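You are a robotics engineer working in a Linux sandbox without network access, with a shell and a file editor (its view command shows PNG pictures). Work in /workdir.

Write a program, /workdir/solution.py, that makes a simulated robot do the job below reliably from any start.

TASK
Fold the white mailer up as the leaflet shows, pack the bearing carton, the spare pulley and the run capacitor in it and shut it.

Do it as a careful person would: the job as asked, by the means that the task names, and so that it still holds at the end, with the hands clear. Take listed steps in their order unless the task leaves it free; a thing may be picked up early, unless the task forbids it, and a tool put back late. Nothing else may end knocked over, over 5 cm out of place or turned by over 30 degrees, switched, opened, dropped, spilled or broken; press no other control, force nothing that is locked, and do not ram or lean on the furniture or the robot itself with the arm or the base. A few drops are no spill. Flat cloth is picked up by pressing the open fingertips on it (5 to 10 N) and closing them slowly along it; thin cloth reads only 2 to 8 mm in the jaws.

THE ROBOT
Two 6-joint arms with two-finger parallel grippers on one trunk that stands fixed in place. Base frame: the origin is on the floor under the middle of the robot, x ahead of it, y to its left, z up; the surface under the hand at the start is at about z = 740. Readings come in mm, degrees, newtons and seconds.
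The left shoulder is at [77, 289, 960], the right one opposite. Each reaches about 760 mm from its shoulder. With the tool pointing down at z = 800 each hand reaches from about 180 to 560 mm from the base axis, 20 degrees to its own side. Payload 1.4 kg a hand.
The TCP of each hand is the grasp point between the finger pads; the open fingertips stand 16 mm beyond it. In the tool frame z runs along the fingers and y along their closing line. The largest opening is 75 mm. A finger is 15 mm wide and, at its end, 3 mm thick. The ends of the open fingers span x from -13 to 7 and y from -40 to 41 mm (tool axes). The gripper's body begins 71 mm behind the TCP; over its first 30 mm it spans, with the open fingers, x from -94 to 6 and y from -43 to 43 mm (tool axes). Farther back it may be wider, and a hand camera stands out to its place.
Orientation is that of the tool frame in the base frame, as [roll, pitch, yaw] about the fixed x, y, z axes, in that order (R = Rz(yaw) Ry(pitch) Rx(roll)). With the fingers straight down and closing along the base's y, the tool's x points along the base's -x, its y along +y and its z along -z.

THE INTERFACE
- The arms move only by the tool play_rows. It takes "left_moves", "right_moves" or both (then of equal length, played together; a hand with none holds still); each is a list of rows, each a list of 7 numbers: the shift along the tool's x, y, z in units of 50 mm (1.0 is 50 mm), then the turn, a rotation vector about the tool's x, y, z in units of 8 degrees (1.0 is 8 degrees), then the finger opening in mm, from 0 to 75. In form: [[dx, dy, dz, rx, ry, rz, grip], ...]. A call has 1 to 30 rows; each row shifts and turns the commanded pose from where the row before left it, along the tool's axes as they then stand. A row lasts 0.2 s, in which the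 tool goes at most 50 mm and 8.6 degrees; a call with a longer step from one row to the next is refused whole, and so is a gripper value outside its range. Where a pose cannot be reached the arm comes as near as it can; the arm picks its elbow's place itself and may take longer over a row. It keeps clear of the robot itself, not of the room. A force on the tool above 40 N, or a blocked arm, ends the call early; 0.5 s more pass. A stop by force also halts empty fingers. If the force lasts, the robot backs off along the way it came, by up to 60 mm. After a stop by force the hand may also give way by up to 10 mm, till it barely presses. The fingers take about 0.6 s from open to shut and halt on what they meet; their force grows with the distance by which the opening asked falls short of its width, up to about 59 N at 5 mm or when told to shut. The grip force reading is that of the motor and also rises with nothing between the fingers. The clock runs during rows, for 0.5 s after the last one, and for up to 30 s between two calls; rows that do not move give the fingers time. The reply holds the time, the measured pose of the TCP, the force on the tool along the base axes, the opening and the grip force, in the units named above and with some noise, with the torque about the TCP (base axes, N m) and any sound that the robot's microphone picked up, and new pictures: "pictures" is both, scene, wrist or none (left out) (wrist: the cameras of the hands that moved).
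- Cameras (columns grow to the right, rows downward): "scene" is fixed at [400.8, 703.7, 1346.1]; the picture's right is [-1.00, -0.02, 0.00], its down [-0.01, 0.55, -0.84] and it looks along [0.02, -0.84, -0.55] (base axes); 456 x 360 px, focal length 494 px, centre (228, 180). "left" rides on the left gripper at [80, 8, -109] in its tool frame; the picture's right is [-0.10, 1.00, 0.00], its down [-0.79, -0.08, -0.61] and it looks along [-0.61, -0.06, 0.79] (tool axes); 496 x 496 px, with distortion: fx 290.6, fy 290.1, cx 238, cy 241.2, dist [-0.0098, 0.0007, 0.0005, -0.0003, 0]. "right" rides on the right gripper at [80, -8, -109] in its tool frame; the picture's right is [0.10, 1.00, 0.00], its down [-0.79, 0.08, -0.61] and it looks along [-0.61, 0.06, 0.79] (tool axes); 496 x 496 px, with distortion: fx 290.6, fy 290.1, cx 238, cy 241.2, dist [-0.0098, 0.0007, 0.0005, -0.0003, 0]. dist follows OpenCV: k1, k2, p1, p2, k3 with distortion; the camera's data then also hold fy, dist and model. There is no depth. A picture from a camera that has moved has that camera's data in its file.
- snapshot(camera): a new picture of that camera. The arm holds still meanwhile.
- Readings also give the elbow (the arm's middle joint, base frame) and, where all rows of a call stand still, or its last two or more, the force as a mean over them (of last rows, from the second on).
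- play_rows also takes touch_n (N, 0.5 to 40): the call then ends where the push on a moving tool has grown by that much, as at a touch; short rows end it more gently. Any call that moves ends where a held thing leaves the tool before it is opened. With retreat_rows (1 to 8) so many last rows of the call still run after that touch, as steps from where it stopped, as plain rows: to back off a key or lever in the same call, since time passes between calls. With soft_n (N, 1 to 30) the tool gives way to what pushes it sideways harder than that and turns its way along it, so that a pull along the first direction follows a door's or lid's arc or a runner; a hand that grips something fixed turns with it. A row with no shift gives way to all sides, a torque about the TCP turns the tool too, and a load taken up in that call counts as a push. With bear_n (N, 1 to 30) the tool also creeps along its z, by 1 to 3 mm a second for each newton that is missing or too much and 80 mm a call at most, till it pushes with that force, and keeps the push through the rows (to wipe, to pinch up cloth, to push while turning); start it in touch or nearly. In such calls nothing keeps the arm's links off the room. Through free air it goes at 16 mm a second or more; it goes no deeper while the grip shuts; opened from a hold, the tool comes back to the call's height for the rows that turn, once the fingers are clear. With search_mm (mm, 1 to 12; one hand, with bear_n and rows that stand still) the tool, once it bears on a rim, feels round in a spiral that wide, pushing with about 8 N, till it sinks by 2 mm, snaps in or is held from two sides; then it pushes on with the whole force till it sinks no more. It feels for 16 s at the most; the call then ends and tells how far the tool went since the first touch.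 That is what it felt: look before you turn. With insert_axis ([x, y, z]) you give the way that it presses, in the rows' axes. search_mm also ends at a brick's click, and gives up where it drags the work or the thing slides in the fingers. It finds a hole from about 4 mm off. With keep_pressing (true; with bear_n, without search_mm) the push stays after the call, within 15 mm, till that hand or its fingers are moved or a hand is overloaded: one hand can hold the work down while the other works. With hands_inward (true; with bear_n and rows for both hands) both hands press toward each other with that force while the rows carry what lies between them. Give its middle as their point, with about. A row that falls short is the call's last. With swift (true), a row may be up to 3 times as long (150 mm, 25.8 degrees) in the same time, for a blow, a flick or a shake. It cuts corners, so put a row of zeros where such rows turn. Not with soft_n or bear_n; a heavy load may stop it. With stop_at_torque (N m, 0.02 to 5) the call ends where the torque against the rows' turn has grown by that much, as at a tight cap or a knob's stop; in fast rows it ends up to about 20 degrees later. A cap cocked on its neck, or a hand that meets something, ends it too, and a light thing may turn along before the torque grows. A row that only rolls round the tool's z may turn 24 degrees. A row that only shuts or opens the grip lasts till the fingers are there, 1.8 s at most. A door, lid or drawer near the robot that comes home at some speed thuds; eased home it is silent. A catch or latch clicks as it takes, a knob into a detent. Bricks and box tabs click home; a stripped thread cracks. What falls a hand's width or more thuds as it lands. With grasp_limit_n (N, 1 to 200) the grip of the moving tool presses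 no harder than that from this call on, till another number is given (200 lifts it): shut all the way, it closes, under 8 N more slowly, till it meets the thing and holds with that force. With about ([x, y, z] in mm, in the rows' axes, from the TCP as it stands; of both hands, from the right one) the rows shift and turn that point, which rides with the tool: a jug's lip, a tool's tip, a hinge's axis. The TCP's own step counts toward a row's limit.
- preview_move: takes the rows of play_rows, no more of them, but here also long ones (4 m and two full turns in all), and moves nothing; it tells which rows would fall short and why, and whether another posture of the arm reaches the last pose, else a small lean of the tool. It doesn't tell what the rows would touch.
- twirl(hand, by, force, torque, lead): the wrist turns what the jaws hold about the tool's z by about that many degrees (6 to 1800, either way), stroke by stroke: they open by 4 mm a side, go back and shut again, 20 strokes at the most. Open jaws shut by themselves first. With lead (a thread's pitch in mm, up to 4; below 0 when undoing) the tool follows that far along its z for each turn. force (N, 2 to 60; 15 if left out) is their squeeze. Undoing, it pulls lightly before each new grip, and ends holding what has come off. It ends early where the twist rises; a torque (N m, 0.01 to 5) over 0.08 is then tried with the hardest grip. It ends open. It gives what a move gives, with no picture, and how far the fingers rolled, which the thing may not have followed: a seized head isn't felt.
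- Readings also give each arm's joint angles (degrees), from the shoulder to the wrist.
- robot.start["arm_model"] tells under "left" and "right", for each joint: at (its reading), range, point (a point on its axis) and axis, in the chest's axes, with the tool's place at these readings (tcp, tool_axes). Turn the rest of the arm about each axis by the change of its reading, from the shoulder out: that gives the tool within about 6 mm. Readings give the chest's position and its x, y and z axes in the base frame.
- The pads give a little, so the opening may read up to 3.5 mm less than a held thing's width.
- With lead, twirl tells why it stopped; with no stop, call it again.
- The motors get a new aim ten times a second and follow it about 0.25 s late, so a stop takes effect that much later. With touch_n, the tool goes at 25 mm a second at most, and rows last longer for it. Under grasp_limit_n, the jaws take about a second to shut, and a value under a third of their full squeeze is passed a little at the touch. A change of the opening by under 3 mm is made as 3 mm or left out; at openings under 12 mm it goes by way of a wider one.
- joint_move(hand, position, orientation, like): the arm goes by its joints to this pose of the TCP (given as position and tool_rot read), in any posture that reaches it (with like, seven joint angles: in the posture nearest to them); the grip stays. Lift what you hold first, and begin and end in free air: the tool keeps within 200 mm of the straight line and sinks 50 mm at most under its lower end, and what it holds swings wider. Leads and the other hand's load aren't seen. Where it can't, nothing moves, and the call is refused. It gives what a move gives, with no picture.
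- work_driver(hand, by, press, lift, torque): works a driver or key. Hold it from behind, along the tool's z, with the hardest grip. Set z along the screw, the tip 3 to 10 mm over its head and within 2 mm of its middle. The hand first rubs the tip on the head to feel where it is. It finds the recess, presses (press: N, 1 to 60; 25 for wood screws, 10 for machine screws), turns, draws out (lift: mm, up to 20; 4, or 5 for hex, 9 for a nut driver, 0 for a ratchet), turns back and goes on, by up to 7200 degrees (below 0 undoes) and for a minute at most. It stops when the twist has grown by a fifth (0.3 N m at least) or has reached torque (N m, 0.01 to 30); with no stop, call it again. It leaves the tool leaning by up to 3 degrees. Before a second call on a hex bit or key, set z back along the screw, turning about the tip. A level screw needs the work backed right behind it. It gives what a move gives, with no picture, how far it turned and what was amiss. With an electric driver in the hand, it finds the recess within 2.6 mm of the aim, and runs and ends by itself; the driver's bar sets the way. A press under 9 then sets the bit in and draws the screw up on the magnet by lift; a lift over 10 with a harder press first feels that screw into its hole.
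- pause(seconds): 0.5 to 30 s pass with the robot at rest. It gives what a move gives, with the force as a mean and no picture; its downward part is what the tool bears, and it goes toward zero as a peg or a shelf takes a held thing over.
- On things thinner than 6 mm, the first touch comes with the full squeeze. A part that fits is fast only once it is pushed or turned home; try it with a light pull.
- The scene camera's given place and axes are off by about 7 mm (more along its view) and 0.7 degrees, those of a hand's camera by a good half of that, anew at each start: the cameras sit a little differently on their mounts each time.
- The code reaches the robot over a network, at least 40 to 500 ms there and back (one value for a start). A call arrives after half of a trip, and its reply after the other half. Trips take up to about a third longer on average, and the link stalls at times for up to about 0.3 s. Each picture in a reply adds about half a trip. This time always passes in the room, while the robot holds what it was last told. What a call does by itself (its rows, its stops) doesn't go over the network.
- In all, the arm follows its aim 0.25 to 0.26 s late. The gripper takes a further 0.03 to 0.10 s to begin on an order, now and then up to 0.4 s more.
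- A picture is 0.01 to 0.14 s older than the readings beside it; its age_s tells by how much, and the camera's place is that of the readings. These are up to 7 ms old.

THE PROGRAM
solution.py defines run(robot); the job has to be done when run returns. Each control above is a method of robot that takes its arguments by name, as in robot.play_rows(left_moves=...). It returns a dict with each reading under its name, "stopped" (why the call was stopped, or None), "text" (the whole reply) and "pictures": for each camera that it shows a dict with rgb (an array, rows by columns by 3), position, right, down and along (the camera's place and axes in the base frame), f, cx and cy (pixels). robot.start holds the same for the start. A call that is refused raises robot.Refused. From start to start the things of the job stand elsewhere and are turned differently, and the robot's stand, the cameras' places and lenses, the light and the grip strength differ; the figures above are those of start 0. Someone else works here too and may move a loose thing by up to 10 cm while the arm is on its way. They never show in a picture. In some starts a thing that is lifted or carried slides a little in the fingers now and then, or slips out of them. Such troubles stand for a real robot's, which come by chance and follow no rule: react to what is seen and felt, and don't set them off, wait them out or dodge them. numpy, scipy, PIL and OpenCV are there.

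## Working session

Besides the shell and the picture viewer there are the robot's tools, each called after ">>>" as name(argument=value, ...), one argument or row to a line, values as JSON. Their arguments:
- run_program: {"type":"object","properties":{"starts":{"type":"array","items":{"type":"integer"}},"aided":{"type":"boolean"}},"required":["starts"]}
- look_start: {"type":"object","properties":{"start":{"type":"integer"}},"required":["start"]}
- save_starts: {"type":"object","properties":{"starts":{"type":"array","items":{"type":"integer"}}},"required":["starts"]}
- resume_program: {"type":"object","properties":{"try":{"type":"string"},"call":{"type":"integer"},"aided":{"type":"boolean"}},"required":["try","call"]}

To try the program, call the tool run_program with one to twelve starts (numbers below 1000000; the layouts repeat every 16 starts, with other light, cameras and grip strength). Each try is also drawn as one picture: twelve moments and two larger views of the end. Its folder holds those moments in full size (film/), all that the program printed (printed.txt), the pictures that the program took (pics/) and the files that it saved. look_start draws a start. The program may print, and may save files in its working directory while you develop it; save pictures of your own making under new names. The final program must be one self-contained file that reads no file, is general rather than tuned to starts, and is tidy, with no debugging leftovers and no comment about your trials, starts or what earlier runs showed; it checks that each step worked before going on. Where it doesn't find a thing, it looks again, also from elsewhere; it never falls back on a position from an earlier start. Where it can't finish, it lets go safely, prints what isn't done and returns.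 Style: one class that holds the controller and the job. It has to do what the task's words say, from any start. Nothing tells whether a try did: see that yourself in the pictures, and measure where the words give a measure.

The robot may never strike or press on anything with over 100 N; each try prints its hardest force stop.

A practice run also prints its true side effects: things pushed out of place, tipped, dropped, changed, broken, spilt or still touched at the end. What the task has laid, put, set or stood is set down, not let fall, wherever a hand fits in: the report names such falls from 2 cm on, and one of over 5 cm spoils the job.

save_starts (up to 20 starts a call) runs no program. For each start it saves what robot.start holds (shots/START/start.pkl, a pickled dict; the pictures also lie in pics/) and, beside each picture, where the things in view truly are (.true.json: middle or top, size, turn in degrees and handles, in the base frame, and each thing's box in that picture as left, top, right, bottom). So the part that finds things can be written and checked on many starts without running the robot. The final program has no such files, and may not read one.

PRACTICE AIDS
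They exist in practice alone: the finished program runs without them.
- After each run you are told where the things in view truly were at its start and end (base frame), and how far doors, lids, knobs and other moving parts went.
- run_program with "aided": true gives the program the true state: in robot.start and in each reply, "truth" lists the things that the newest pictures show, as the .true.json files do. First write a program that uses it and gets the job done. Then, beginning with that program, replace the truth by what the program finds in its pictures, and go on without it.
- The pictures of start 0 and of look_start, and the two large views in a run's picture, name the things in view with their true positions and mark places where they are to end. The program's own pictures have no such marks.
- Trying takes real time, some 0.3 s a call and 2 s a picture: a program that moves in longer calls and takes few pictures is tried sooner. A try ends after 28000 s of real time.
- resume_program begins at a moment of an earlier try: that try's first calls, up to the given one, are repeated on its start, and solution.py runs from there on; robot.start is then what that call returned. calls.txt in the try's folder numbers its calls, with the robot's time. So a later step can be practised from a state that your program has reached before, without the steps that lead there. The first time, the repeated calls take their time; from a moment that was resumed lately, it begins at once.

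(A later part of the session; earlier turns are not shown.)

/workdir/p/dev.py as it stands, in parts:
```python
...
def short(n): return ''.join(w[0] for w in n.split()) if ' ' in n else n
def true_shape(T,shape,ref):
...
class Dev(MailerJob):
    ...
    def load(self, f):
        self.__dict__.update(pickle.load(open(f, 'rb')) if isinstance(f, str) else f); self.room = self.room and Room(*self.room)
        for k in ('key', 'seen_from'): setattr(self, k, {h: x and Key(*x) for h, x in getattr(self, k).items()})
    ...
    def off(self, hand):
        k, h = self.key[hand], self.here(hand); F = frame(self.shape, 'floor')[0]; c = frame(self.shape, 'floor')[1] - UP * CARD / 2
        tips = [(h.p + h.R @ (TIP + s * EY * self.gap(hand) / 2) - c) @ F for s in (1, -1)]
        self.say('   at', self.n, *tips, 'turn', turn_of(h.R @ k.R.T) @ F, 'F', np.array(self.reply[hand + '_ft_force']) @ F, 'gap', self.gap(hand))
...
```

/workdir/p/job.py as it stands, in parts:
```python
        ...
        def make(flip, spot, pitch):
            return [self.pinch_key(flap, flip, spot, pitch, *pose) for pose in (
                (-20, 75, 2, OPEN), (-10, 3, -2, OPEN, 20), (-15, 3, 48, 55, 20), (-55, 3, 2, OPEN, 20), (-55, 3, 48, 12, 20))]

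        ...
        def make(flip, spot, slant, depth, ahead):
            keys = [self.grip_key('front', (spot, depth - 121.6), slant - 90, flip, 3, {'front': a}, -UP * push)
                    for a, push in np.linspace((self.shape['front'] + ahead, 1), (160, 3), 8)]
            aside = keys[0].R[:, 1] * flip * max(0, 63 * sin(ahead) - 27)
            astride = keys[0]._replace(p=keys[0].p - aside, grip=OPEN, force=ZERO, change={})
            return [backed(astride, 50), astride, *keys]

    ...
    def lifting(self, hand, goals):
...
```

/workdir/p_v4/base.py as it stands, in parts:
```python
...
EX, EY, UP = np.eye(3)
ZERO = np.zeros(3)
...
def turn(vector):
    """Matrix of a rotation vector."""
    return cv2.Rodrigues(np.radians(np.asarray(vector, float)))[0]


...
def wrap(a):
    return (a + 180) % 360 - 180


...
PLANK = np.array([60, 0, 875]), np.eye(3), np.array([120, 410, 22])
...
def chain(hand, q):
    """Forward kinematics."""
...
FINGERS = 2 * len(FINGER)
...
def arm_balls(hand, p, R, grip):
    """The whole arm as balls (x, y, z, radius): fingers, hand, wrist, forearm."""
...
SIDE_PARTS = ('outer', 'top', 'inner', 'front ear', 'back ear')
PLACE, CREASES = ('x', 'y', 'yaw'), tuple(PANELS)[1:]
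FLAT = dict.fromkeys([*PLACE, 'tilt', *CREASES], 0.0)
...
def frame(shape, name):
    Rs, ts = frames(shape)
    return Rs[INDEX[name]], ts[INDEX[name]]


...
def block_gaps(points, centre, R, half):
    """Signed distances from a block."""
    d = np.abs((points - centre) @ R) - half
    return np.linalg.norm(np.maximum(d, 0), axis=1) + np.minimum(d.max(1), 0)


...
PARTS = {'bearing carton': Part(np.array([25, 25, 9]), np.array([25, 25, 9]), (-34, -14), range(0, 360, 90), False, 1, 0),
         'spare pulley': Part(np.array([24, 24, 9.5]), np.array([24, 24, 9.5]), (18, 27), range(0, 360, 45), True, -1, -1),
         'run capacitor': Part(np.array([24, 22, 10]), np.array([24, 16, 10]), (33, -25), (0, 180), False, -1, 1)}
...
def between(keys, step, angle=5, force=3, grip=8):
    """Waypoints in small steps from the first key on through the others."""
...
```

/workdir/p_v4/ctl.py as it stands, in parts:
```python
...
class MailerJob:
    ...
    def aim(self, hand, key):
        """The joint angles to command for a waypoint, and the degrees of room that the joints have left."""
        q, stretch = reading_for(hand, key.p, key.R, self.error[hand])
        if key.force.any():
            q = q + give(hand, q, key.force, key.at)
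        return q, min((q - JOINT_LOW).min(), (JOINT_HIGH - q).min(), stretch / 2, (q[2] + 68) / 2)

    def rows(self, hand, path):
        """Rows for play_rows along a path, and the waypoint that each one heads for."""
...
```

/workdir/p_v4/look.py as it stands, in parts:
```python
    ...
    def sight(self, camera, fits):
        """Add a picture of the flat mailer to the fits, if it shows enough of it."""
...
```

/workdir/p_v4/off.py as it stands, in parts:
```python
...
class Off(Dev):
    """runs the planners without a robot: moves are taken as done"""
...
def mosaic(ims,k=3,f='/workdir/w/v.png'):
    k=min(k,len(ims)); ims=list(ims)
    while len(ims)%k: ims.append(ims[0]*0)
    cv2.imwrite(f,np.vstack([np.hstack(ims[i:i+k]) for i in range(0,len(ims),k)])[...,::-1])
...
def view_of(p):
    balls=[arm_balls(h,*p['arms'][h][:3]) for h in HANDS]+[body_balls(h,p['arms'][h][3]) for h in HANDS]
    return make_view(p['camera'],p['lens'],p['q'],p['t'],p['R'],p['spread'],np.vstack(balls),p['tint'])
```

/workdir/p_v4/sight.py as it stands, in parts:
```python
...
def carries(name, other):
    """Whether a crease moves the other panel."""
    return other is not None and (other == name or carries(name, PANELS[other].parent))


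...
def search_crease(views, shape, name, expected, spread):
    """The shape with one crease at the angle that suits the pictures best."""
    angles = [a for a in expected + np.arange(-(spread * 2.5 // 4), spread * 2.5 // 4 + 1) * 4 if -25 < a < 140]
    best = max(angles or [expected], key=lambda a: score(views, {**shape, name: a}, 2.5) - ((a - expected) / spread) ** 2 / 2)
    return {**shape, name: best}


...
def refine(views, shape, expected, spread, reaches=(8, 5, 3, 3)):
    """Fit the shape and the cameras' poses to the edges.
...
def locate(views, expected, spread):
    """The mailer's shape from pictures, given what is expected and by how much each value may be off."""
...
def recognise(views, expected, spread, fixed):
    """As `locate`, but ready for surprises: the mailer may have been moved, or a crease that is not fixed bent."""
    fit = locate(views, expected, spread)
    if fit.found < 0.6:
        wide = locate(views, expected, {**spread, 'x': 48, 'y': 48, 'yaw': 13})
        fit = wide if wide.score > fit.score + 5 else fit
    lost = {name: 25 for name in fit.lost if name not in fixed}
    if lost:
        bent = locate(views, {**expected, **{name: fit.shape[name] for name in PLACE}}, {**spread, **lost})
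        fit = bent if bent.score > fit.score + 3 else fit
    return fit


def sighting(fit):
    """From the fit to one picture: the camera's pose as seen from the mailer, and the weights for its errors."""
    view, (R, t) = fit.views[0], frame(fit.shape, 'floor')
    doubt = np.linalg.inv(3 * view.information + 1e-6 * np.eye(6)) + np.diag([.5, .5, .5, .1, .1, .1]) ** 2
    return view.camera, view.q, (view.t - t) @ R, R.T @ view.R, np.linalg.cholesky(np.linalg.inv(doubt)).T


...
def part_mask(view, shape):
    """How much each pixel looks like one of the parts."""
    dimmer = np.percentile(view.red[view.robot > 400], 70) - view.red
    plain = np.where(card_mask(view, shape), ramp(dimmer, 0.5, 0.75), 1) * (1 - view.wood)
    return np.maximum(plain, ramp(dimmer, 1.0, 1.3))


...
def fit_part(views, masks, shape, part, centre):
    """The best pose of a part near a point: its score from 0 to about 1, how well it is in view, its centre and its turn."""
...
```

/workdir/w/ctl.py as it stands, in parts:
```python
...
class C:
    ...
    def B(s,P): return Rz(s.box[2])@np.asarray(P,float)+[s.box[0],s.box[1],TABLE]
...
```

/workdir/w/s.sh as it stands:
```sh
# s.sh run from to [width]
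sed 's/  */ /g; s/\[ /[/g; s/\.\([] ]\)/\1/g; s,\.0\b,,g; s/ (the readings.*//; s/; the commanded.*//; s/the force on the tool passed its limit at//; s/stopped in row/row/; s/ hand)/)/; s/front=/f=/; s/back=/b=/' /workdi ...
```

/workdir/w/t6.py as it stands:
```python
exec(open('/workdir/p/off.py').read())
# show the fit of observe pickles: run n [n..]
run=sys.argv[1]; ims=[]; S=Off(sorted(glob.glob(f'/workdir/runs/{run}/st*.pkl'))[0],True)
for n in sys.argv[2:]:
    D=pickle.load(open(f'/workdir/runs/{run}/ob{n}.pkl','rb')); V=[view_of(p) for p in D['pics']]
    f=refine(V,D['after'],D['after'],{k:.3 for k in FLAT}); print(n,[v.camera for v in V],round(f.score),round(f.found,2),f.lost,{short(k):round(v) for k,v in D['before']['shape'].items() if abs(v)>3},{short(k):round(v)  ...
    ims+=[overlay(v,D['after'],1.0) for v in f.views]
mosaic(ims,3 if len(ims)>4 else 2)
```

```bash
cd /workdir; sh w/s.sh 054_start4 176 190 170; sh w/s.sh 054_start4 328 356 230;  python3 w/t6.py 054_start4 345 354 | cut -c1-330
```

```text
TXT 177 row 2 (left):  46 N
# 180 l 2 [364 35 -53] f=83 lfe=-12 lbe=148 rfe=-12 !! lbe:-9 run:6/40 
 plan l pinching q9 gap10 (1, 1) [82 25]
# 184 l 2 [385 4 -47] f=83 lfe=-12 lbe=84 rfe=-12 run:4/-83 
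TROUBLE 184 fold the right back ear the left hand has no room
# 186 l 2 [385 4 -47] f=83 lfe=-13 lbe=84 rfe=-12 run:5/-80 
 SLIDE 186 [340 75 -56]
 plan r sliding q13 gap24 1 [0 0]
# 190 r 2 [385 4 -47] f=83 lfe=-12 lbe=84 rfe=-12 run:5/-80 
# 330 l 2 [343 86 -58] f=85 lfe=-11 lbe=82 rfe=-12 rbe=83 
 plan l lifting q8 gap11 -1 [37 90 87]
# 334 l 2 [343 86 -58] f=85 lfe=-12 lbe=82 rfe=-12 rbe=83 
TXT 338 left hand out of reach, approached as far as the arm can: row 18 (row 18: the arm would meet the robot's body; short by 5 mm and 4 degrees)
TXT 340 left hand out of reach, approached as far as the arm can: row 2 (row 2: the arm would meet the robot's body; short by 8 mm and 4 degrees)
TXT 342 left hand out of reach, approached as far as the arm can: row 8 (row 8: the arm would meet the robot's body; short by 8 mm and 0 degrees)
REFUSED 342 joint_move was refused: it found no way there; nothing moved
# 345 l 2 [333 80 -56] f=85 b=33 tuck=-4 lfe=-12 lbe=84 rfe=-12 rbe=83 !! back:-31 rbe:7 spa:9/0 run? g[2]
 SEARCH 349 ['run'] 2 
 plan l lifting q7 gap10 -1 [40 90 80]
# 354 l 3 [343 86 -56] f=85 b=33 lfe=-12 lbe=84 rfe=-12 rbe=83 rw=13 !! x:-9 y:-6 front:19 back:-32 
345 ['left', 'right'] 59 0.58 ['tuck', 'left wing', 'right back ear', 'right wing'] {'x': 344, 'y': 87, 'yaw': -58, 'front': 85, 'lfe': -11, 'lbe': 82, 'rfe': -12, 'rbe': 84} {'x': 335, 'y': 81, 'yaw': -57, 'front': 85, 'tuck': -4, 'lfe': -11, 'lbe': 83, 'rfe': -12, 'rbe': 90}
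354 ['left', 'right', 'left'] 12 0.51 ['front', 'left front ear', 'right front ear', 'right wing'] {'x': 335, 'y': 81, 'yaw': -57, 'front': 85, 'tuck': -4, 'lfe': -11, 'lbe': 83, 'rfe': -12, 'rbe': 90} {'x': 334, 'y': 80, 'yaw': -57, 'front': 104, 'lfe': -8, 'lbe': 84, 'rfe': -15, 'rbe': 83, 'rw': 13}
```

View /workdir/w/v.png

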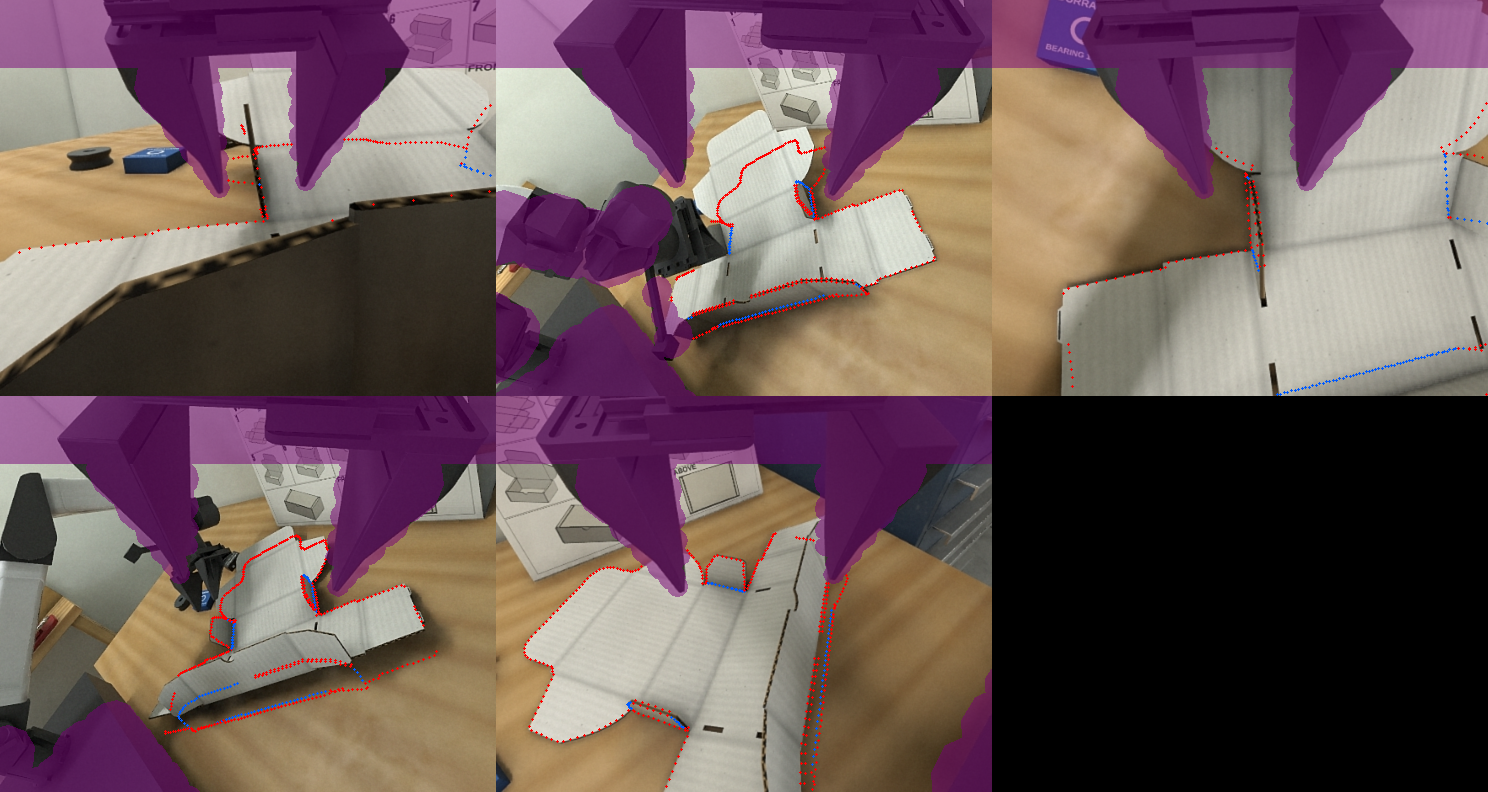

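```bash
cd /workdir; grep -h "out of reach" runs/05*/out.txt runs/04[5-9]*/out.txt | sed 's/.*(row [0-9]*: //' | cut -c1-70 | sort | uniq -c | sort -rn | head; grep -l "robot's body" runs/0[45]*/out.txt; cat > w/t8.py <<'E'
exec(open('/workdir/p/off.py').read())
for n,v in ((334,(-1,37,90,87)),(354,(-1,40,90,80)),(407,(-1,39,85,87))):
    D=pickle.load(open(f'/workdir/runs/054_start4/ob{n}.pkl','rb')); c=Off(D['before']); c.shape=D['after']
    m=c.lifting('left',(70,95,95)); keys=m.make(*v); path=between(keys[1:],8); print(len(path))
    for i,k in enumerate(path):
        if i<12 or i%2: continue
        q=c.aim('left',k)[0]; ch=chain('left',q); b=arm_balls('left',ch.p,ch.R,3); g=block_gaps(b[:,:3],*PLANK)-b[:,3]
        t=arm_balls('left',k.p,k.R,3); gt=block_gaps(t[:,:3],*PLANK)-t[:,3]
        print(n,i+1,q.round(),'cmd gap',g.min().round(),g.argmin()-FINGERS,b[g.argmin()].round(),'true',gt.min().round())
E
python3 w/t8.py
```

```text
      3 the arm would meet the robot's body; short by 4.0 mm and 1.0 degrees)
      2 the arm would meet the robot's body; short by 8.0 mm and 0.0 degrees)
      1 the arm would meet the robot's body; short by 8.0 mm and 4.0 degrees)
      1 the arm would meet the robot's body; short by 8.0 mm and 3.0 degrees)
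      1 the arm would meet the robot's body; short by 5.0 mm and 4.0 degrees)
      1 the arm would meet the robot's body; short by 4.0 mm and 4.0 degrees)
      1 the arm would meet the robot's body; short by 3.0 mm and 0.0 degrees)
      1 the arm would meet the robot's body; short by 14.0 mm and 4.0 degrees)
      1 the arm would meet the robot's body; short by 10.0 mm and 3.0 degrees)
      1 the arm would meet the other arm; short by 10.0 mm and 2.0 degrees)
runs/049_start10/out.txt
runs/050_start15/out.txt
runs/054_start12/out.txt
runs/054_start4/out.txt
20
334 13 [-25.  14.  47.  16.  15. -53.] cmd gap 22.0 11 [221. 136. 862.  19.] true 34.0
334 15 [-32.  12.  52.  11.  24. -58.] cmd gap 9.0 11 [206. 124. 843.  19.] true 21.0
334 17 [-39.  13.  55.   7.  33. -64.] cmd gap 15.0 11 [194. 113. 822.  19.] true 20.0
334 19 [-46.  16.  57.   5.  43. -71.] cmd gap 20.0 14 [228. 129. 926.  36.] true 32.0
20
354 13 [-23.  16.  43.  22.  10. -53.] cmd gap 28.0 11 [227. 133. 877.  19.] true 39.0
354 15 [-29.  13.  48.  18.  17. -58.] cmd gap 12.0 11 [211. 121. 862.  19.] true 25.0
354 17 [-35.  12.  51.  15.  25. -64.] cmd gap 0.0 11 [197. 111. 844.  19.] true 12.0
354 19 [-41.  13.  54.  12.  33. -70.] cmd gap 10.0 11 [186. 101. 825.  19.] true 13.0
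20
407 13 [-20.  18.  42.  18.  14. -54.] cmd gap 55.0 11 [254. 138. 864.  19.] true 68.0
407 15 [-26.  16.  47.  13.  22. -59.] cmd gap 41.0 11 [240. 125. 846.  19.] true 55.0
407 17 [-33.  16.  50.   8.  31. -63.] cmd gap 36.0 11 [228. 115. 825.  19.] true 48.0
407 19 [-39.  18.  52.   5.  40. -68.] cmd gap 45.0 11 [219. 106. 802.  19.] true 53.0
```

```bash
cd /workdir; for k in 0 2 4 7 8 12 13 15; do awk '/plan/{p=$3} /^TXT/{t=$0; sub(/^TXT [0-9]+ /,"",t); if(t~/limit/)t="force"; else if(t~/left the tool/)t="left"; else if(t~/blocked/)t="blocked"; else if (t~/out of reach/) t="reach"; else t=substr(t,1,20); print p,t}' runs/054_start$k/out.txt; done | sort | uniq -c; sh w/s.sh 054_start2 385 470 150; sh w/s.sh 054_start4 556 600 150
```

```text
      3 carrying reach
      2 dragging force
      3 dragging reach
      6 lifting reach
      9 overbending left
     13 pinching blocked
     16 pinching force
      2 rolling force
      7 rolling heard: click, click
      7 rolling left
      1 sliding reach
      1 sweeping left
      3 tucking left
TXT 391 heard: click, click
# 397 r 2 [405 -170 -97] f=89 b=89 run:10/-84 g[9, 9]
 DRAG 397 run capacitor [574 19] [499 30]
 plan l dragging q6 gap21 1 [0 25 25]
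# 402 l 2 [405 -170 -97] f=89 b=89 
# 409 l 2 [405 -170 -97] f=89 b=89 
 plan r carrying q6 gap2 (0, -1) [37 -11]
# 417 r 3 [405 -170 -97] f=89 b=89 
# 428 r 2 [405 -170 -97] f=89 b=89 g[47]
 plan r carrying q8 gap1 (0, -1) [31 -3]
# 433 r 3 [405 -170 -97] f=89 b=89 
TROUBLE 439 pack the parts the bearing carton was not caught
# 441 r 2 [405 -170 -97] f=91 b=89 !! x:-8 bea:18/1 g[0]
 plan r carrying q11 gap0 (0, -1) [31 -3]
# 452 r 2 [404 -169 -96] f=89 b=89 g[50]
 DRAG 452 spare pulley [687 -287] [517 -286]
 plan r dragging q9 gap11 1 [-50 33 2]
# 459 r 3 [404 -169 -96] f=89 b=89 
# 467 r 2 [404 -169 -96] f=89 b=89 
 plan r carrying q8 gap0 (180, -1) [45 -0]
# 556 l 2 [401 179 -77] f=89 b=89 run:15/40 g[17, 18, 8, 9]
 plan l carrying q18 gap1 (180, -1) [18 1]
# 563 l 3 [401 180 -77] f=89 b=89 
TXT 564 left hand out of reach, approached as far as the arm can: row 15 (row 15: joint 6 at its end (1 is at the shoulder); short by 6 mm and 2 degre
TXT 567 left hand out of reach, approached as far as the arm can: row 1 (row 1: joint 6 at its end (1 is at the shoulder); short by 14 mm and 5 degree
TXT 570 left hand out of reach, approached as far as the arm can: row 1 (row 1: joint 6 at its end (1 is at the shoulder); short by 16 mm and 5 degree
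TROUBLE 572 pack the parts the left arm is stopped on its way
# 574 l 2 [401 180 -77] f=89 b=89 
 plan l carrying q24 gap0 (270, -1) [18 0]
# 577 l 2 [401 180 -77] f=89 b=89 
# 588 l 2 [400 181 -78] f=89 b=90 g[50]
 plan l carrying q34 gap7 (135, -1) [39 4]
# 593 l 3 [400 181 -78] f=89 b=90 
```

```bash
cd /workdir; sed -n 335,458p p/sight.py; cat w/t2.py
```

```text
def grid(centre, R, half, step):
    """Points of a level square; rows run along R's second axis, columns along its first."""
    line = np.arange(-half, half + 1, step)
    return centre + line[None, :, None] * R[:, 0] + line[:, None, None] * R[:, 1]


def card_mask(view, shape):
    mask = np.zeros(view.red.shape, 'u1')
    for R, t, panel in zip(*frames(shape), PANELS.values()):
        cv2.fillConvexPoly(mask, np.clip(project(view, panel.outline @ R[:, :2].T + t)[0], -3000, 3000).astype('i4'), 1)
    return cv2.dilate(mask, np.ones((7, 7)))


Room = namedtuple('Room', 'origin R left right front back board')


def find_room(views, shape):
    """The free rectangle of the table round the mailer, and where the leaflet behind it ends on the left."""
    origin, half, step = np.array([shape['x'], shape['y'], TABLE]), 150, 5
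    points = grid(origin, np.eye(3), half * step, step)
    votes, weights = 0, 0.3
    for view in views:
        top, weight = from_above(view, np.maximum(view.wood, card_mask(view, shape) * view.card), points)
        weight = weight * np.where(top > 0.5, 1, 0.25 + 0.25 * from_above(view, view.light, points)[0])
        votes, weights = votes + (2 * top - 1) * weight, weights + weight
    votes = (votes / weights).astype('f4')

    def ends(profile):
        total = np.r_[0, np.cumsum(profile - 1e-3)]
        return total[:half].argmin(), half + total[half:].argmax()

    def turned(angle):
        return cv2.warpAffine(votes, cv2.getRotationMatrix2D((half, half), float(angle), 1), votes.shape)

    def straightness(angle):
        sums = turned(angle).sum(0), turned(angle).sum(1)
        return sum(np.sum((line[2:] - line[:-2]) ** 2) for line in sums)

    votes *= ramp(np.linalg.norm(points - origin, axis=2), half * step, half * step - 150)
    square, rooms = max(np.arange(0, 90, 0.5), key=straightness), []
    for angle in (square - 180, square - 90):
        table = turned(angle)
        front, back = ends(table[:, half - 30:half + 20].sum(1))
        left, right = ends(table[front:back].sum(0))
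        board = left + np.cumsum(table[back + 3:back + 25, left:half].sum(0)).argmax()
        rooms.append(Room(origin, turn(UP * angle), *((np.array([left, right, front, back, board]) - half - 0.5) * step)))
    return max(rooms, key=lambda room: room.front + origin @ room.R[:, 1])


def part_mask(view, shape):
    """How much each pixel looks like one of the parts."""
    dimmer = np.percentile(view.red[view.robot > 400], 70) - view.red
    plain = np.where(card_mask(view, shape), ramp(dimmer, 0.5, 0.75), 1) * (1 - view.wood)
    return np.maximum(plain, ramp(dimmer, 1.0, 1.3))


def part_scores(view, mask, shape, part, centre, yaw, shifts):
    """At each of some shifts: how well a part's outline and top suit a picture, and how much that counts."""
    model, R = PARTS[part], turn(UP * yaw)

    def circle(count):
        angles = 45 + np.arange(count) * 360 / count
        return np.c_[cos(angles), sin(angles), 0 * angles]

    rim, up = (circle(16) if model.round else circle(4) * 2 ** 0.5) * model.body @ R.T, UP * model.body[2]
    middle, depth = project(view, centre)
    hull = cv2.convexHull(project(view, centre + np.r_[rim + up, rim - up])[0].astype('f4'))[:, 0]
    hull = np.r_[hull, hull[:1]]
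    run = np.r_[0, np.cumsum(np.linalg.norm(np.diff(hull, axis=0), axis=1))]
    border = np.array([np.interp(np.linspace(0, run[-1], 48, endpoint=False), run, line) for line in hull.T]).T
    top = project(view, centre + up + np.r_[circle(4) * 0.08, circle(18) * 0.5, circle(26) * 0.7] * model.body @ R.T)[0]
    pixels = np.r_[np.concatenate([middle + (border - middle) * k for k in (0.86, 0.95, 1.05, 1.14, 1.25, 1.4)]), top]
    rays = np.c_[(pixels - (view.lens['cx'], view.lens['cy'])) / view.lens['f'], np.ones(len(pixels))] @ view.R.T
    ground = view.t + rays * ((centre[2] - view.t[2]) / np.minimum(rays[:, 2:], -1e-3))
    pixels = pixels + (project(view, centre + shifts)[0] - middle)[:, None]
    seen = (look_up(view.robot, pixels) > max(depth, 400)) * ~(hits(shape, view.t, ground) < 0).any(0) * (depth > 60)
    outline = (look_up(mask, pixels[:, :288]) - 0.5) * seen[:, :288] @ np.repeat((.7, .7, -.7, -.7, -.6, -.6), 48) / 96
    red, warmth, solid = (look_up(image, pixels[:, 288:]) for image in (view.red, view.warmth, mask))
    blue = ramp(-warmth, 0.35, 0.7).mean(1)
    bore = ramp(np.median(red[:, 4:], 1) - red[:, :4].mean(1), 0.05, 0.35)
    printed = ramp(np.abs(np.diff(red[:, 4:])).mean(1), 0.05, 0.14)
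    look = (np.minimum(blue * 1.3, 0.8) - 0.35) * model.blue + 0.2 * (printed - bore) * model.printed - ramp(solid.mean(1), 0.7, 0)
    return outline + look, min(1, 350 / depth) * ramp(seen.mean(1), 0.6, 0.95)


def fit_part(views, masks, shape, part, centre):
    """The best pose of a part near a point: its score from 0 to about 1, how well it is in view, its centre and its turn."""
    centre = np.r_[centre[:2], TABLE + PARTS[part].half[2] + CARD * (panel_gaps(shape, centre[None] * (1, 1, 0) + UP * TABLE).min() < 2)]
    yaws = [0] if PARTS[part].round else range(0, 180, 15)
    for reach, step in ((18, 3), (4, 1)):
        shifts, found = grid(ZERO, np.eye(3), reach, step).reshape(-1, 3), []
        for yaw in yaws:
            fits, weights = np.swapaxes([part_scores(*pair, shape, part, centre, yaw, shifts) for pair in zip(views, masks)], 0, 1)
            weights = weights.mean(1, keepdims=True) ** 2
            total = np.sum(fits * weights, 0) / (weights.sum() + 0.01)
            found.append((total.max(), yaw, total.argmax(), np.sqrt(weights.sum())))
        best, yaw, i, weight = max(found)
        centre, yaws = centre + shifts[i], [0] if PARTS[part].round else yaw + np.arange(-9, 10, 3)
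    return best, weight, centre, yaw


def find_parts(views, shape, room, parts):
    """The centres and turns of those of the parts that can be seen on the table."""
    masks, step = [part_mask(view, shape) for view in views], 4
    points = grid(room.origin + UP * 14, room.R, 720, step)
    x, y = np.moveaxis((points - room.origin) @ room.R, 2, 0)[:2]
    votes, weights = 0, 0.2
    for view, mask in zip(views, masks):
        like, weight = from_above(view, mask, points)
        like, inner, outer = like * weight, (9, 9), (21, 21)
        votes = votes + np.maximum(1.2 * cv2.blur(like, inner) - 1.2 * cv2.blur(like, outer), 0)
        weights = weights + cv2.blur(weight, inner)
    votes = votes / np.sqrt(weights) * (x > room.left) * (x < room.right) * (y > room.front) * (y < room.back + 150 * (x < room.board))
    fits = []
    for _ in range(8):
        spot = points.reshape(-1, 3)[votes.argmax()]
        if votes.max() > 0.1:
            fits += [(*fit_part(views, masks, shape, part, spot), part) for part in PARTS]
        votes[np.linalg.norm(points - spot, axis=2) < 42] = 0
    found = {}
    for quality, weight, centre, yaw, part in sorted(fits, key=lambda fit: -fit[0]):
        if quality > 0.88 and weight > 0.25 and part not in found and all(np.linalg.norm(centre - other[0]) > 35 for other in found.values()):
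            found[part] = centre, yaw, quality
    return {part: found[part] for part in parts if part in found}
exec(open('/workdir/p/off.py').read())
D=pickle.load(open(sys.argv[1],'rb')); c=Off(D['before'],True); c.shape=D.get('after',c.shape); V=[view_of(p) for p in D['pics']]
S=Off(sys.argv[2],True); ims=[]
F=find_parts(V,c.shape,c.room,PARTS); print({n:(p[0].round(),round(p[2],2)) for n,p in F.items()}); M=[part_mask(v,c.shape) for v in V]
for n,p in F.items(): print(n,[np.round(fit_part([v],[m],c.shape,n,p[0])[:2],2) for v,m in zip(V,M)])
for v,m in zip(V,M):
    im=v.lens['rgb'].copy(); im[v.robot<400]=im[v.robot<400]//2+np.array([60,0,60],'u1')
    for n,p in F.items(): cv2.circle(im,tuple(project(v,p[0])[0].round().astype(int).tolist()),14,{'b':(0,0,255),'s':(255,0,0),'r':(0,200,0)}[n[0]],1)
    ims.append(cv2.resize(im,(496,496)))
mosaic(ims)
```

```bash
cd /workdir; cat > w/t9.py <<'E'
exec(open('/workdir/p/off.py').read())
# in-box detection after each carry
ims=[]
for run in sys.argv[1:]:
    last=0
    for f in sorted(glob.glob(f'/workdir/runs/{run}/ob*.pkl'),key=lambda x:int(x.split('ob')[-1][:-4])):
        D=pickle.load(open(f,'rb')); P=D['before']['packed']
        if len(P)>last:
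            last=len(P); V=[view_of(p) for p in D['pics']]; sh=D['after']; fit=refine(V,sh,sh,{k:.5 for k in FLAT}); V=fit.views; M=[part_mask(v,sh) for v in V]; F,m=frame(sh,'floor'); ref=D['before']['ref']; out=[]
            for n in P:
                q,w,cen,yaw=fit_part(V,M,sh,n,F@(*PARTS[n].slot,0)+m); t=(turn(UP*ref[2])@D['T'][n]['centre']+(*ref[:2],0)-m)@F if n in D['T'] else ZERO
                out.append(f"{n[:3]} q{q:.2f} w{w:.2f} at{((cen-m)@F).round().astype(int)} true{t.round().astype(int)}")
            print(run[4:],f.split('/')[-1],*out); ims.append(cv2.resize(V[0].lens['rgb'][::-1,::-1][130:],(372,275)))
mosaic(ims,3)
E
python3 w/t9.py 054_start2 054_start4 054_start15
```

```text
start2 ob428.pkl run q0.00 w0.00 at[ 57 -44  11] true[ 35 -25  11]
start2 ob452.pkl run q0.00 w0.00 at[ 57 -44  12] true[ 33 -25  12] bea q0.00 w0.00 at[-10 -33  10] true[-32 -10  10]
start2 ob480.pkl run q0.68 w0.56 at[ 55 -34  12] true[ 36 -24  12] bea q1.10 w1.00 at[-41  -9  10] true[-40  -9  10] spa q0.97 w1.13 at[20 28 11] true[18 28 10]
start4 ob588.pkl bea q0.57 w0.49 at[-20 -17  10] true[-35 -21  10]
start4 ob604.pkl bea q0.69 w0.41 at[-34 -18  10] true[-33 -20  10] spa q1.01 w0.81 at[21 25 11] true[22 24 10]
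start4 ob622.pkl bea q0.47 w0.18 at[-32 -18  10] true[-35 -21  10] spa q0.76 w0.62 at[21 25 11] true[20 23 10] run q0.49 w0.35 at[ 35 -11  11] true[ 34 -30  11]
start15 ob545.pkl run q0.60 w0.19 at[ 34 -26  12] true[ 32 -36  12]
start15 ob561.pkl run q0.39 w0.10 at[ 33 -35  12] true[ 33 -35  12] spa q0.93 w0.93 at[18 21 11] true[19 18 10]
start15 ob576.pkl run q0.00 w0.00 at[ 44 -42  12] true[ 33 -36  12] spa q0.39 w1.14 at[17 24 11] true[18 17 10] bea q0.54 w0.51 at[-45 -26  10] true[-34 -25  10]
```

View /workdir/w/v.png

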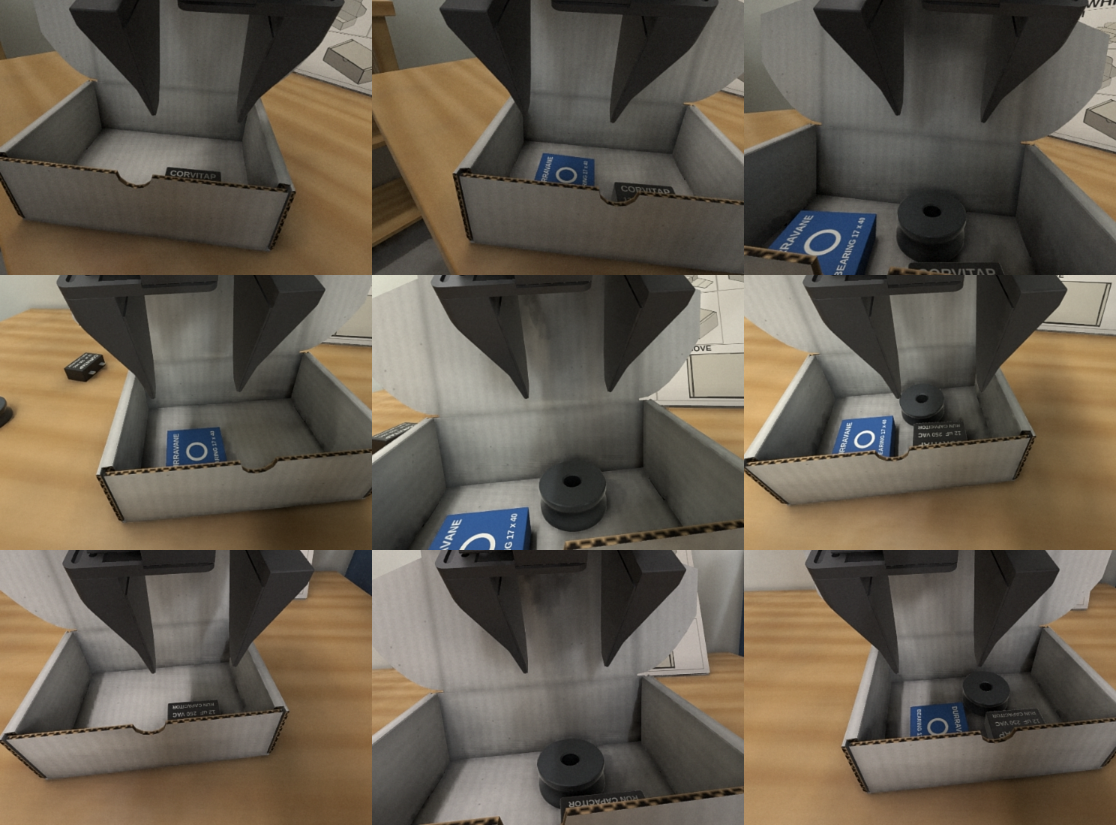

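```bash
cd /workdir; python3 - <<'E'
s=open('p/sight.py').read()
s=s.replace("spread * 2.5 // 4 + 1) * 4 if -25 < a < 140]","spread * 2.5 // 4 + 1) * 4 if -30 < a < 106]")
old=s[s.index("    lost = {name: 25 for name in fit.lost"):s.index("def sighting")]
new='''    lost = {name: 25 for name in CREASES if name not in fixed and any(carries(name, other) for other in fit.lost)}
    if lost:
        bent = locate(views, {**expected, **{name: fit.shape[name] for name in PLACE}}, {**spread, **lost})
        fit = bent if bent.score > fit.score + 3 and len(bent.lost) <= len(fit.lost) else fit
    return fit


'''
s=s.replace(old,new)
open('p/sight.py','w').write(s)
E
cat > w/t10.py <<'E'
exec(open('/workdir/p/off.py').read())
from multiprocessing import Pool
cv2.setNumThreads(1)
def one(f):
    D=pickle.load(open(f,'rb')); B=D['before']; V=[view_of(p) for p in D['pics'][:2]]; sh=dict(B['shape']); t=true_shape(D['T'],D['after'],B['ref'])
    fixed=[f'{s} {p}' for s in B['latched'] for p in SIDE_PARTS]
    least={**{n:1 if n in fixed or abs(sh[n])<3 else 2.4 for n in CREASES},'x':7,'y':7,'yaw':2.5}; spread={n:max(B['doubt'][n],least.get(n,.01)) for n in FLAT}
    t0=time.time(); fit=recognise(V,sh,spread,fixed)
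    return dict(f=f[14:-4],found=fit.found,lost=fit.lost,shape=fit.shape,doubt=fit.doubt,before=sh,spread=spread,true=t,fixed=fixed,needed=D['needed'],n=len(D['pics']),after=D['after'],dt=time.time()-t0)
if __name__=='__main__':
    F=sorted(sum((glob.glob(f'/workdir/runs/{a}/ob*.pkl') for a in sys.argv[2:]),[]),key=lambda x:(x.split('/ob')[0],int(x.split('/ob')[1][:-4])))
    with Pool(2) as p: R=p.map(one,F,4)
    pickle.dump(R,open(sys.argv[1],'wb')); print(len(R),np.mean([r['dt'] for r in R]))
E
export OMP_NUM_THREADS=1 OPENBLAS_NUM_THREADS=1; time python3 w/t10.py w/rec1.pkl '054_start*'
```

```text
476 0.9541306460604948
real	3m58.914s
user	7m35.113s
sys	0m8.768s
```

```bash
cd /workdir; cat > w/t11.py <<'E'
exec(open('/workdir/p/off.py').read())
R=pickle.load(open(sys.argv[1],'rb')); trig=0; rows=[]
for r in R:
    K=[k for k in FLAT if k not in r['fixed'] and k!='tilt']; err={k:wrap(r['shape'][k]-r['true'][k]) for k in K}; bad={short(k):round(v) for k,v in err.items() if abs(v)>(3 if k=='yaw' else 9)}
    sur=max(abs(wrap(r['shape'][k]-r['before'][k]))/(2.5*r['spread'][k]+4) for k in K); lost=[short(k) for k in r['lost'] if k not in r['fixed']]
    prior=max(abs(wrap(r['before'][k]-r['true'][k]))/(2.5*r['spread'][k]+4) for k in K)
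    unsure=[short(k) for k in bad if 0]; sure={short(k):round(v) for k,v in err.items() if abs(v)>9 and abs(v)>2.5*r['doubt'][k]}
    rows.append((r['found'],len(lost),sur,bool(sure),r['n']))
    if (sure or sur>1) and not('13/ob2' in r['f'] and int(r['f'][-3:])>245): print(r['f'][9:],r['n'],f"found {r['found']:.2f} sur {sur:.1f} prior {prior:.1f}",lost,sure)
A=np.array(rows,float); print('found pct',np.percentile(A[:,0],(1,5,10,25,50)).round(2).tolist(),'lost>0',(A[:,1]>0).mean(),'lost>1',(A[:,1]>1).mean(),'lost>2',(A[:,1]>2).mean(),'n>2',(A[:,4]>2).mean())
E
python3 w/t11.py w/rec1.pkl | cut -c1-150
```

```text
0/ob483 2 found 0.52 sur 1.6 prior 3.8 ['tuck', 'lw', 'rbe', 'ro', 'rw'] {'rfe': 38}
0/ob491 2 found 0.68 sur 3.7 prior 3.8 [] {}
0/ob559 3 found 0.46 sur 0.6 prior 1.8 ['lw', 'ri', 'rw'] {'rfe': 18}
0/ob563 2 found 0.69 sur 1.7 prior 1.8 ['lw'] {}
13/ob244 2 found 0.81 sur 1.9 prior 1.9 [] {}
15/ob349 2 found 0.69 sur 1.5 prior 0.1 [] {'front': 15}
15/ob415 2 found 0.44 sur 0.6 prior 1.0 ['tuck', 'lbe', 'lw', 'rbe', 'ro', 'ri', 'rw'] {'lbe': 10, 'rfe': -10}
15/ob419 2 found 0.55 sur 0.8 prior 1.0 ['rfe', 'rbe'] {'lbe': 13, 'rfe': -18}
15/ob427 2 found 0.55 sur 2.0 prior 1.0 ['front', 'lbe'] {'front': 19, 'lbe': 13, 'rbe': -18}
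15/ob430 2 found 0.68 sur 0.3 prior 1.3 ['rfe'] {'lbe': 13}
15/ob436 2 found 0.63 sur 0.1 prior 1.3 ['rfe'] {'lbe': 13, 'rfe': -12}
15/ob445 5 found 0.67 sur 1.3 prior 1.3 ['back', 'rbe'] {}
15/ob652 5 found 0.74 sur 2.6 prior 2.6 ['lid'] {}
2/ob110 3 found 0.72 sur 3.0 prior 0.1 ['front', 'lfe'] {'front': 30}
2/ob118 2 found 0.75 sur 2.3 prior 0.1 ['rbe', 'rw'] {}
4/ob180 2 found 0.77 sur 0.5 prior 1.6 ['lbe'] {'lbe': -66}
4/ob184 2 found 0.91 sur 5.4 prior 5.5 ['lfe'] {}
4/ob345 2 found 0.78 sur 4.8 prior 4.8 [] {}
4/ob354 3 found 0.55 sur 2.4 prior 4.8 ['front', 'lfe', 'rfe', 'ro'] {'x': -10, 'back': -15, 'lid': -11, 'rw': -16}
4/ob370 4 found 0.19 sur 3.8 prior 4.9 ['front', 'lfe', 'lo', 'li', 'rbe', 'ri'] {'x': 78, 'y': 46, 'yaw': -17, 'front': 26, 'back': -47}
4/ob382 5 found 0.52 sur 0.2 prior 4.8 ['front', 'lfe', 'li', 'rfe', 'ri'] {'front': 20, 'back': -32, 'rfe': 26}
4/ob389 2 found 0.59 sur 4.4 prior 4.9 ['rfe', 'ro'] {'rfe': 26, 'rw': -35}
4/ob394 3 found 0.61 sur 3.1 prior 4.6 ['lbe'] {'x': 59, 'front': 21, 'back': -44, 'rfe': 26}
4/ob403 3 found 0.37 sur 4.0 prior 3.3 ['tuck', 'lw', 'ri', 'rw'] {'x': 82, 'front': 33, 'back': -26, 'rfe': 12}
4/ob407 2 found 0.48 sur 0.2 prior 4.5 ['front', 'li', 'ro', 'ri'] {'front': 37, 'back': -29}
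4/ob415 2 found 0.76 sur 3.6 prior 3.7 ['rfe'] {}
4/ob418 2 found 0.77 sur 1.2 prior 1.2 ['front', 'lfe'] {}
8/ob218 2 found 0.79 sur 1.3 prior 1.3 ['front'] {}
8/ob464 3 found 0.53 sur 4.8 prior 4.7 ['back', 'tuck', 'lfe', 'lbe', 'lw', 'rbe', 'ro'] {}
8/ob541 2 found 0.48 sur 4.6 prior 4.5 ['tuck', 'lfe', 'lbe', 'lw', 'rbe', 'ri'] {'ri': 49}
8/ob619 2 found 0.53 sur 4.4 prior 4.3 ['back', 'tuck', 'lbe', 'lw', 'rbe', 'ro'] {}
found pct [0.39, 0.54, 0.6, 0.73, 0.82] lost>0 0.38235294117647056 lost>1 0.16176470588235295 lost>2 0.05672268907563025 n>2 0.11134453781512606
```

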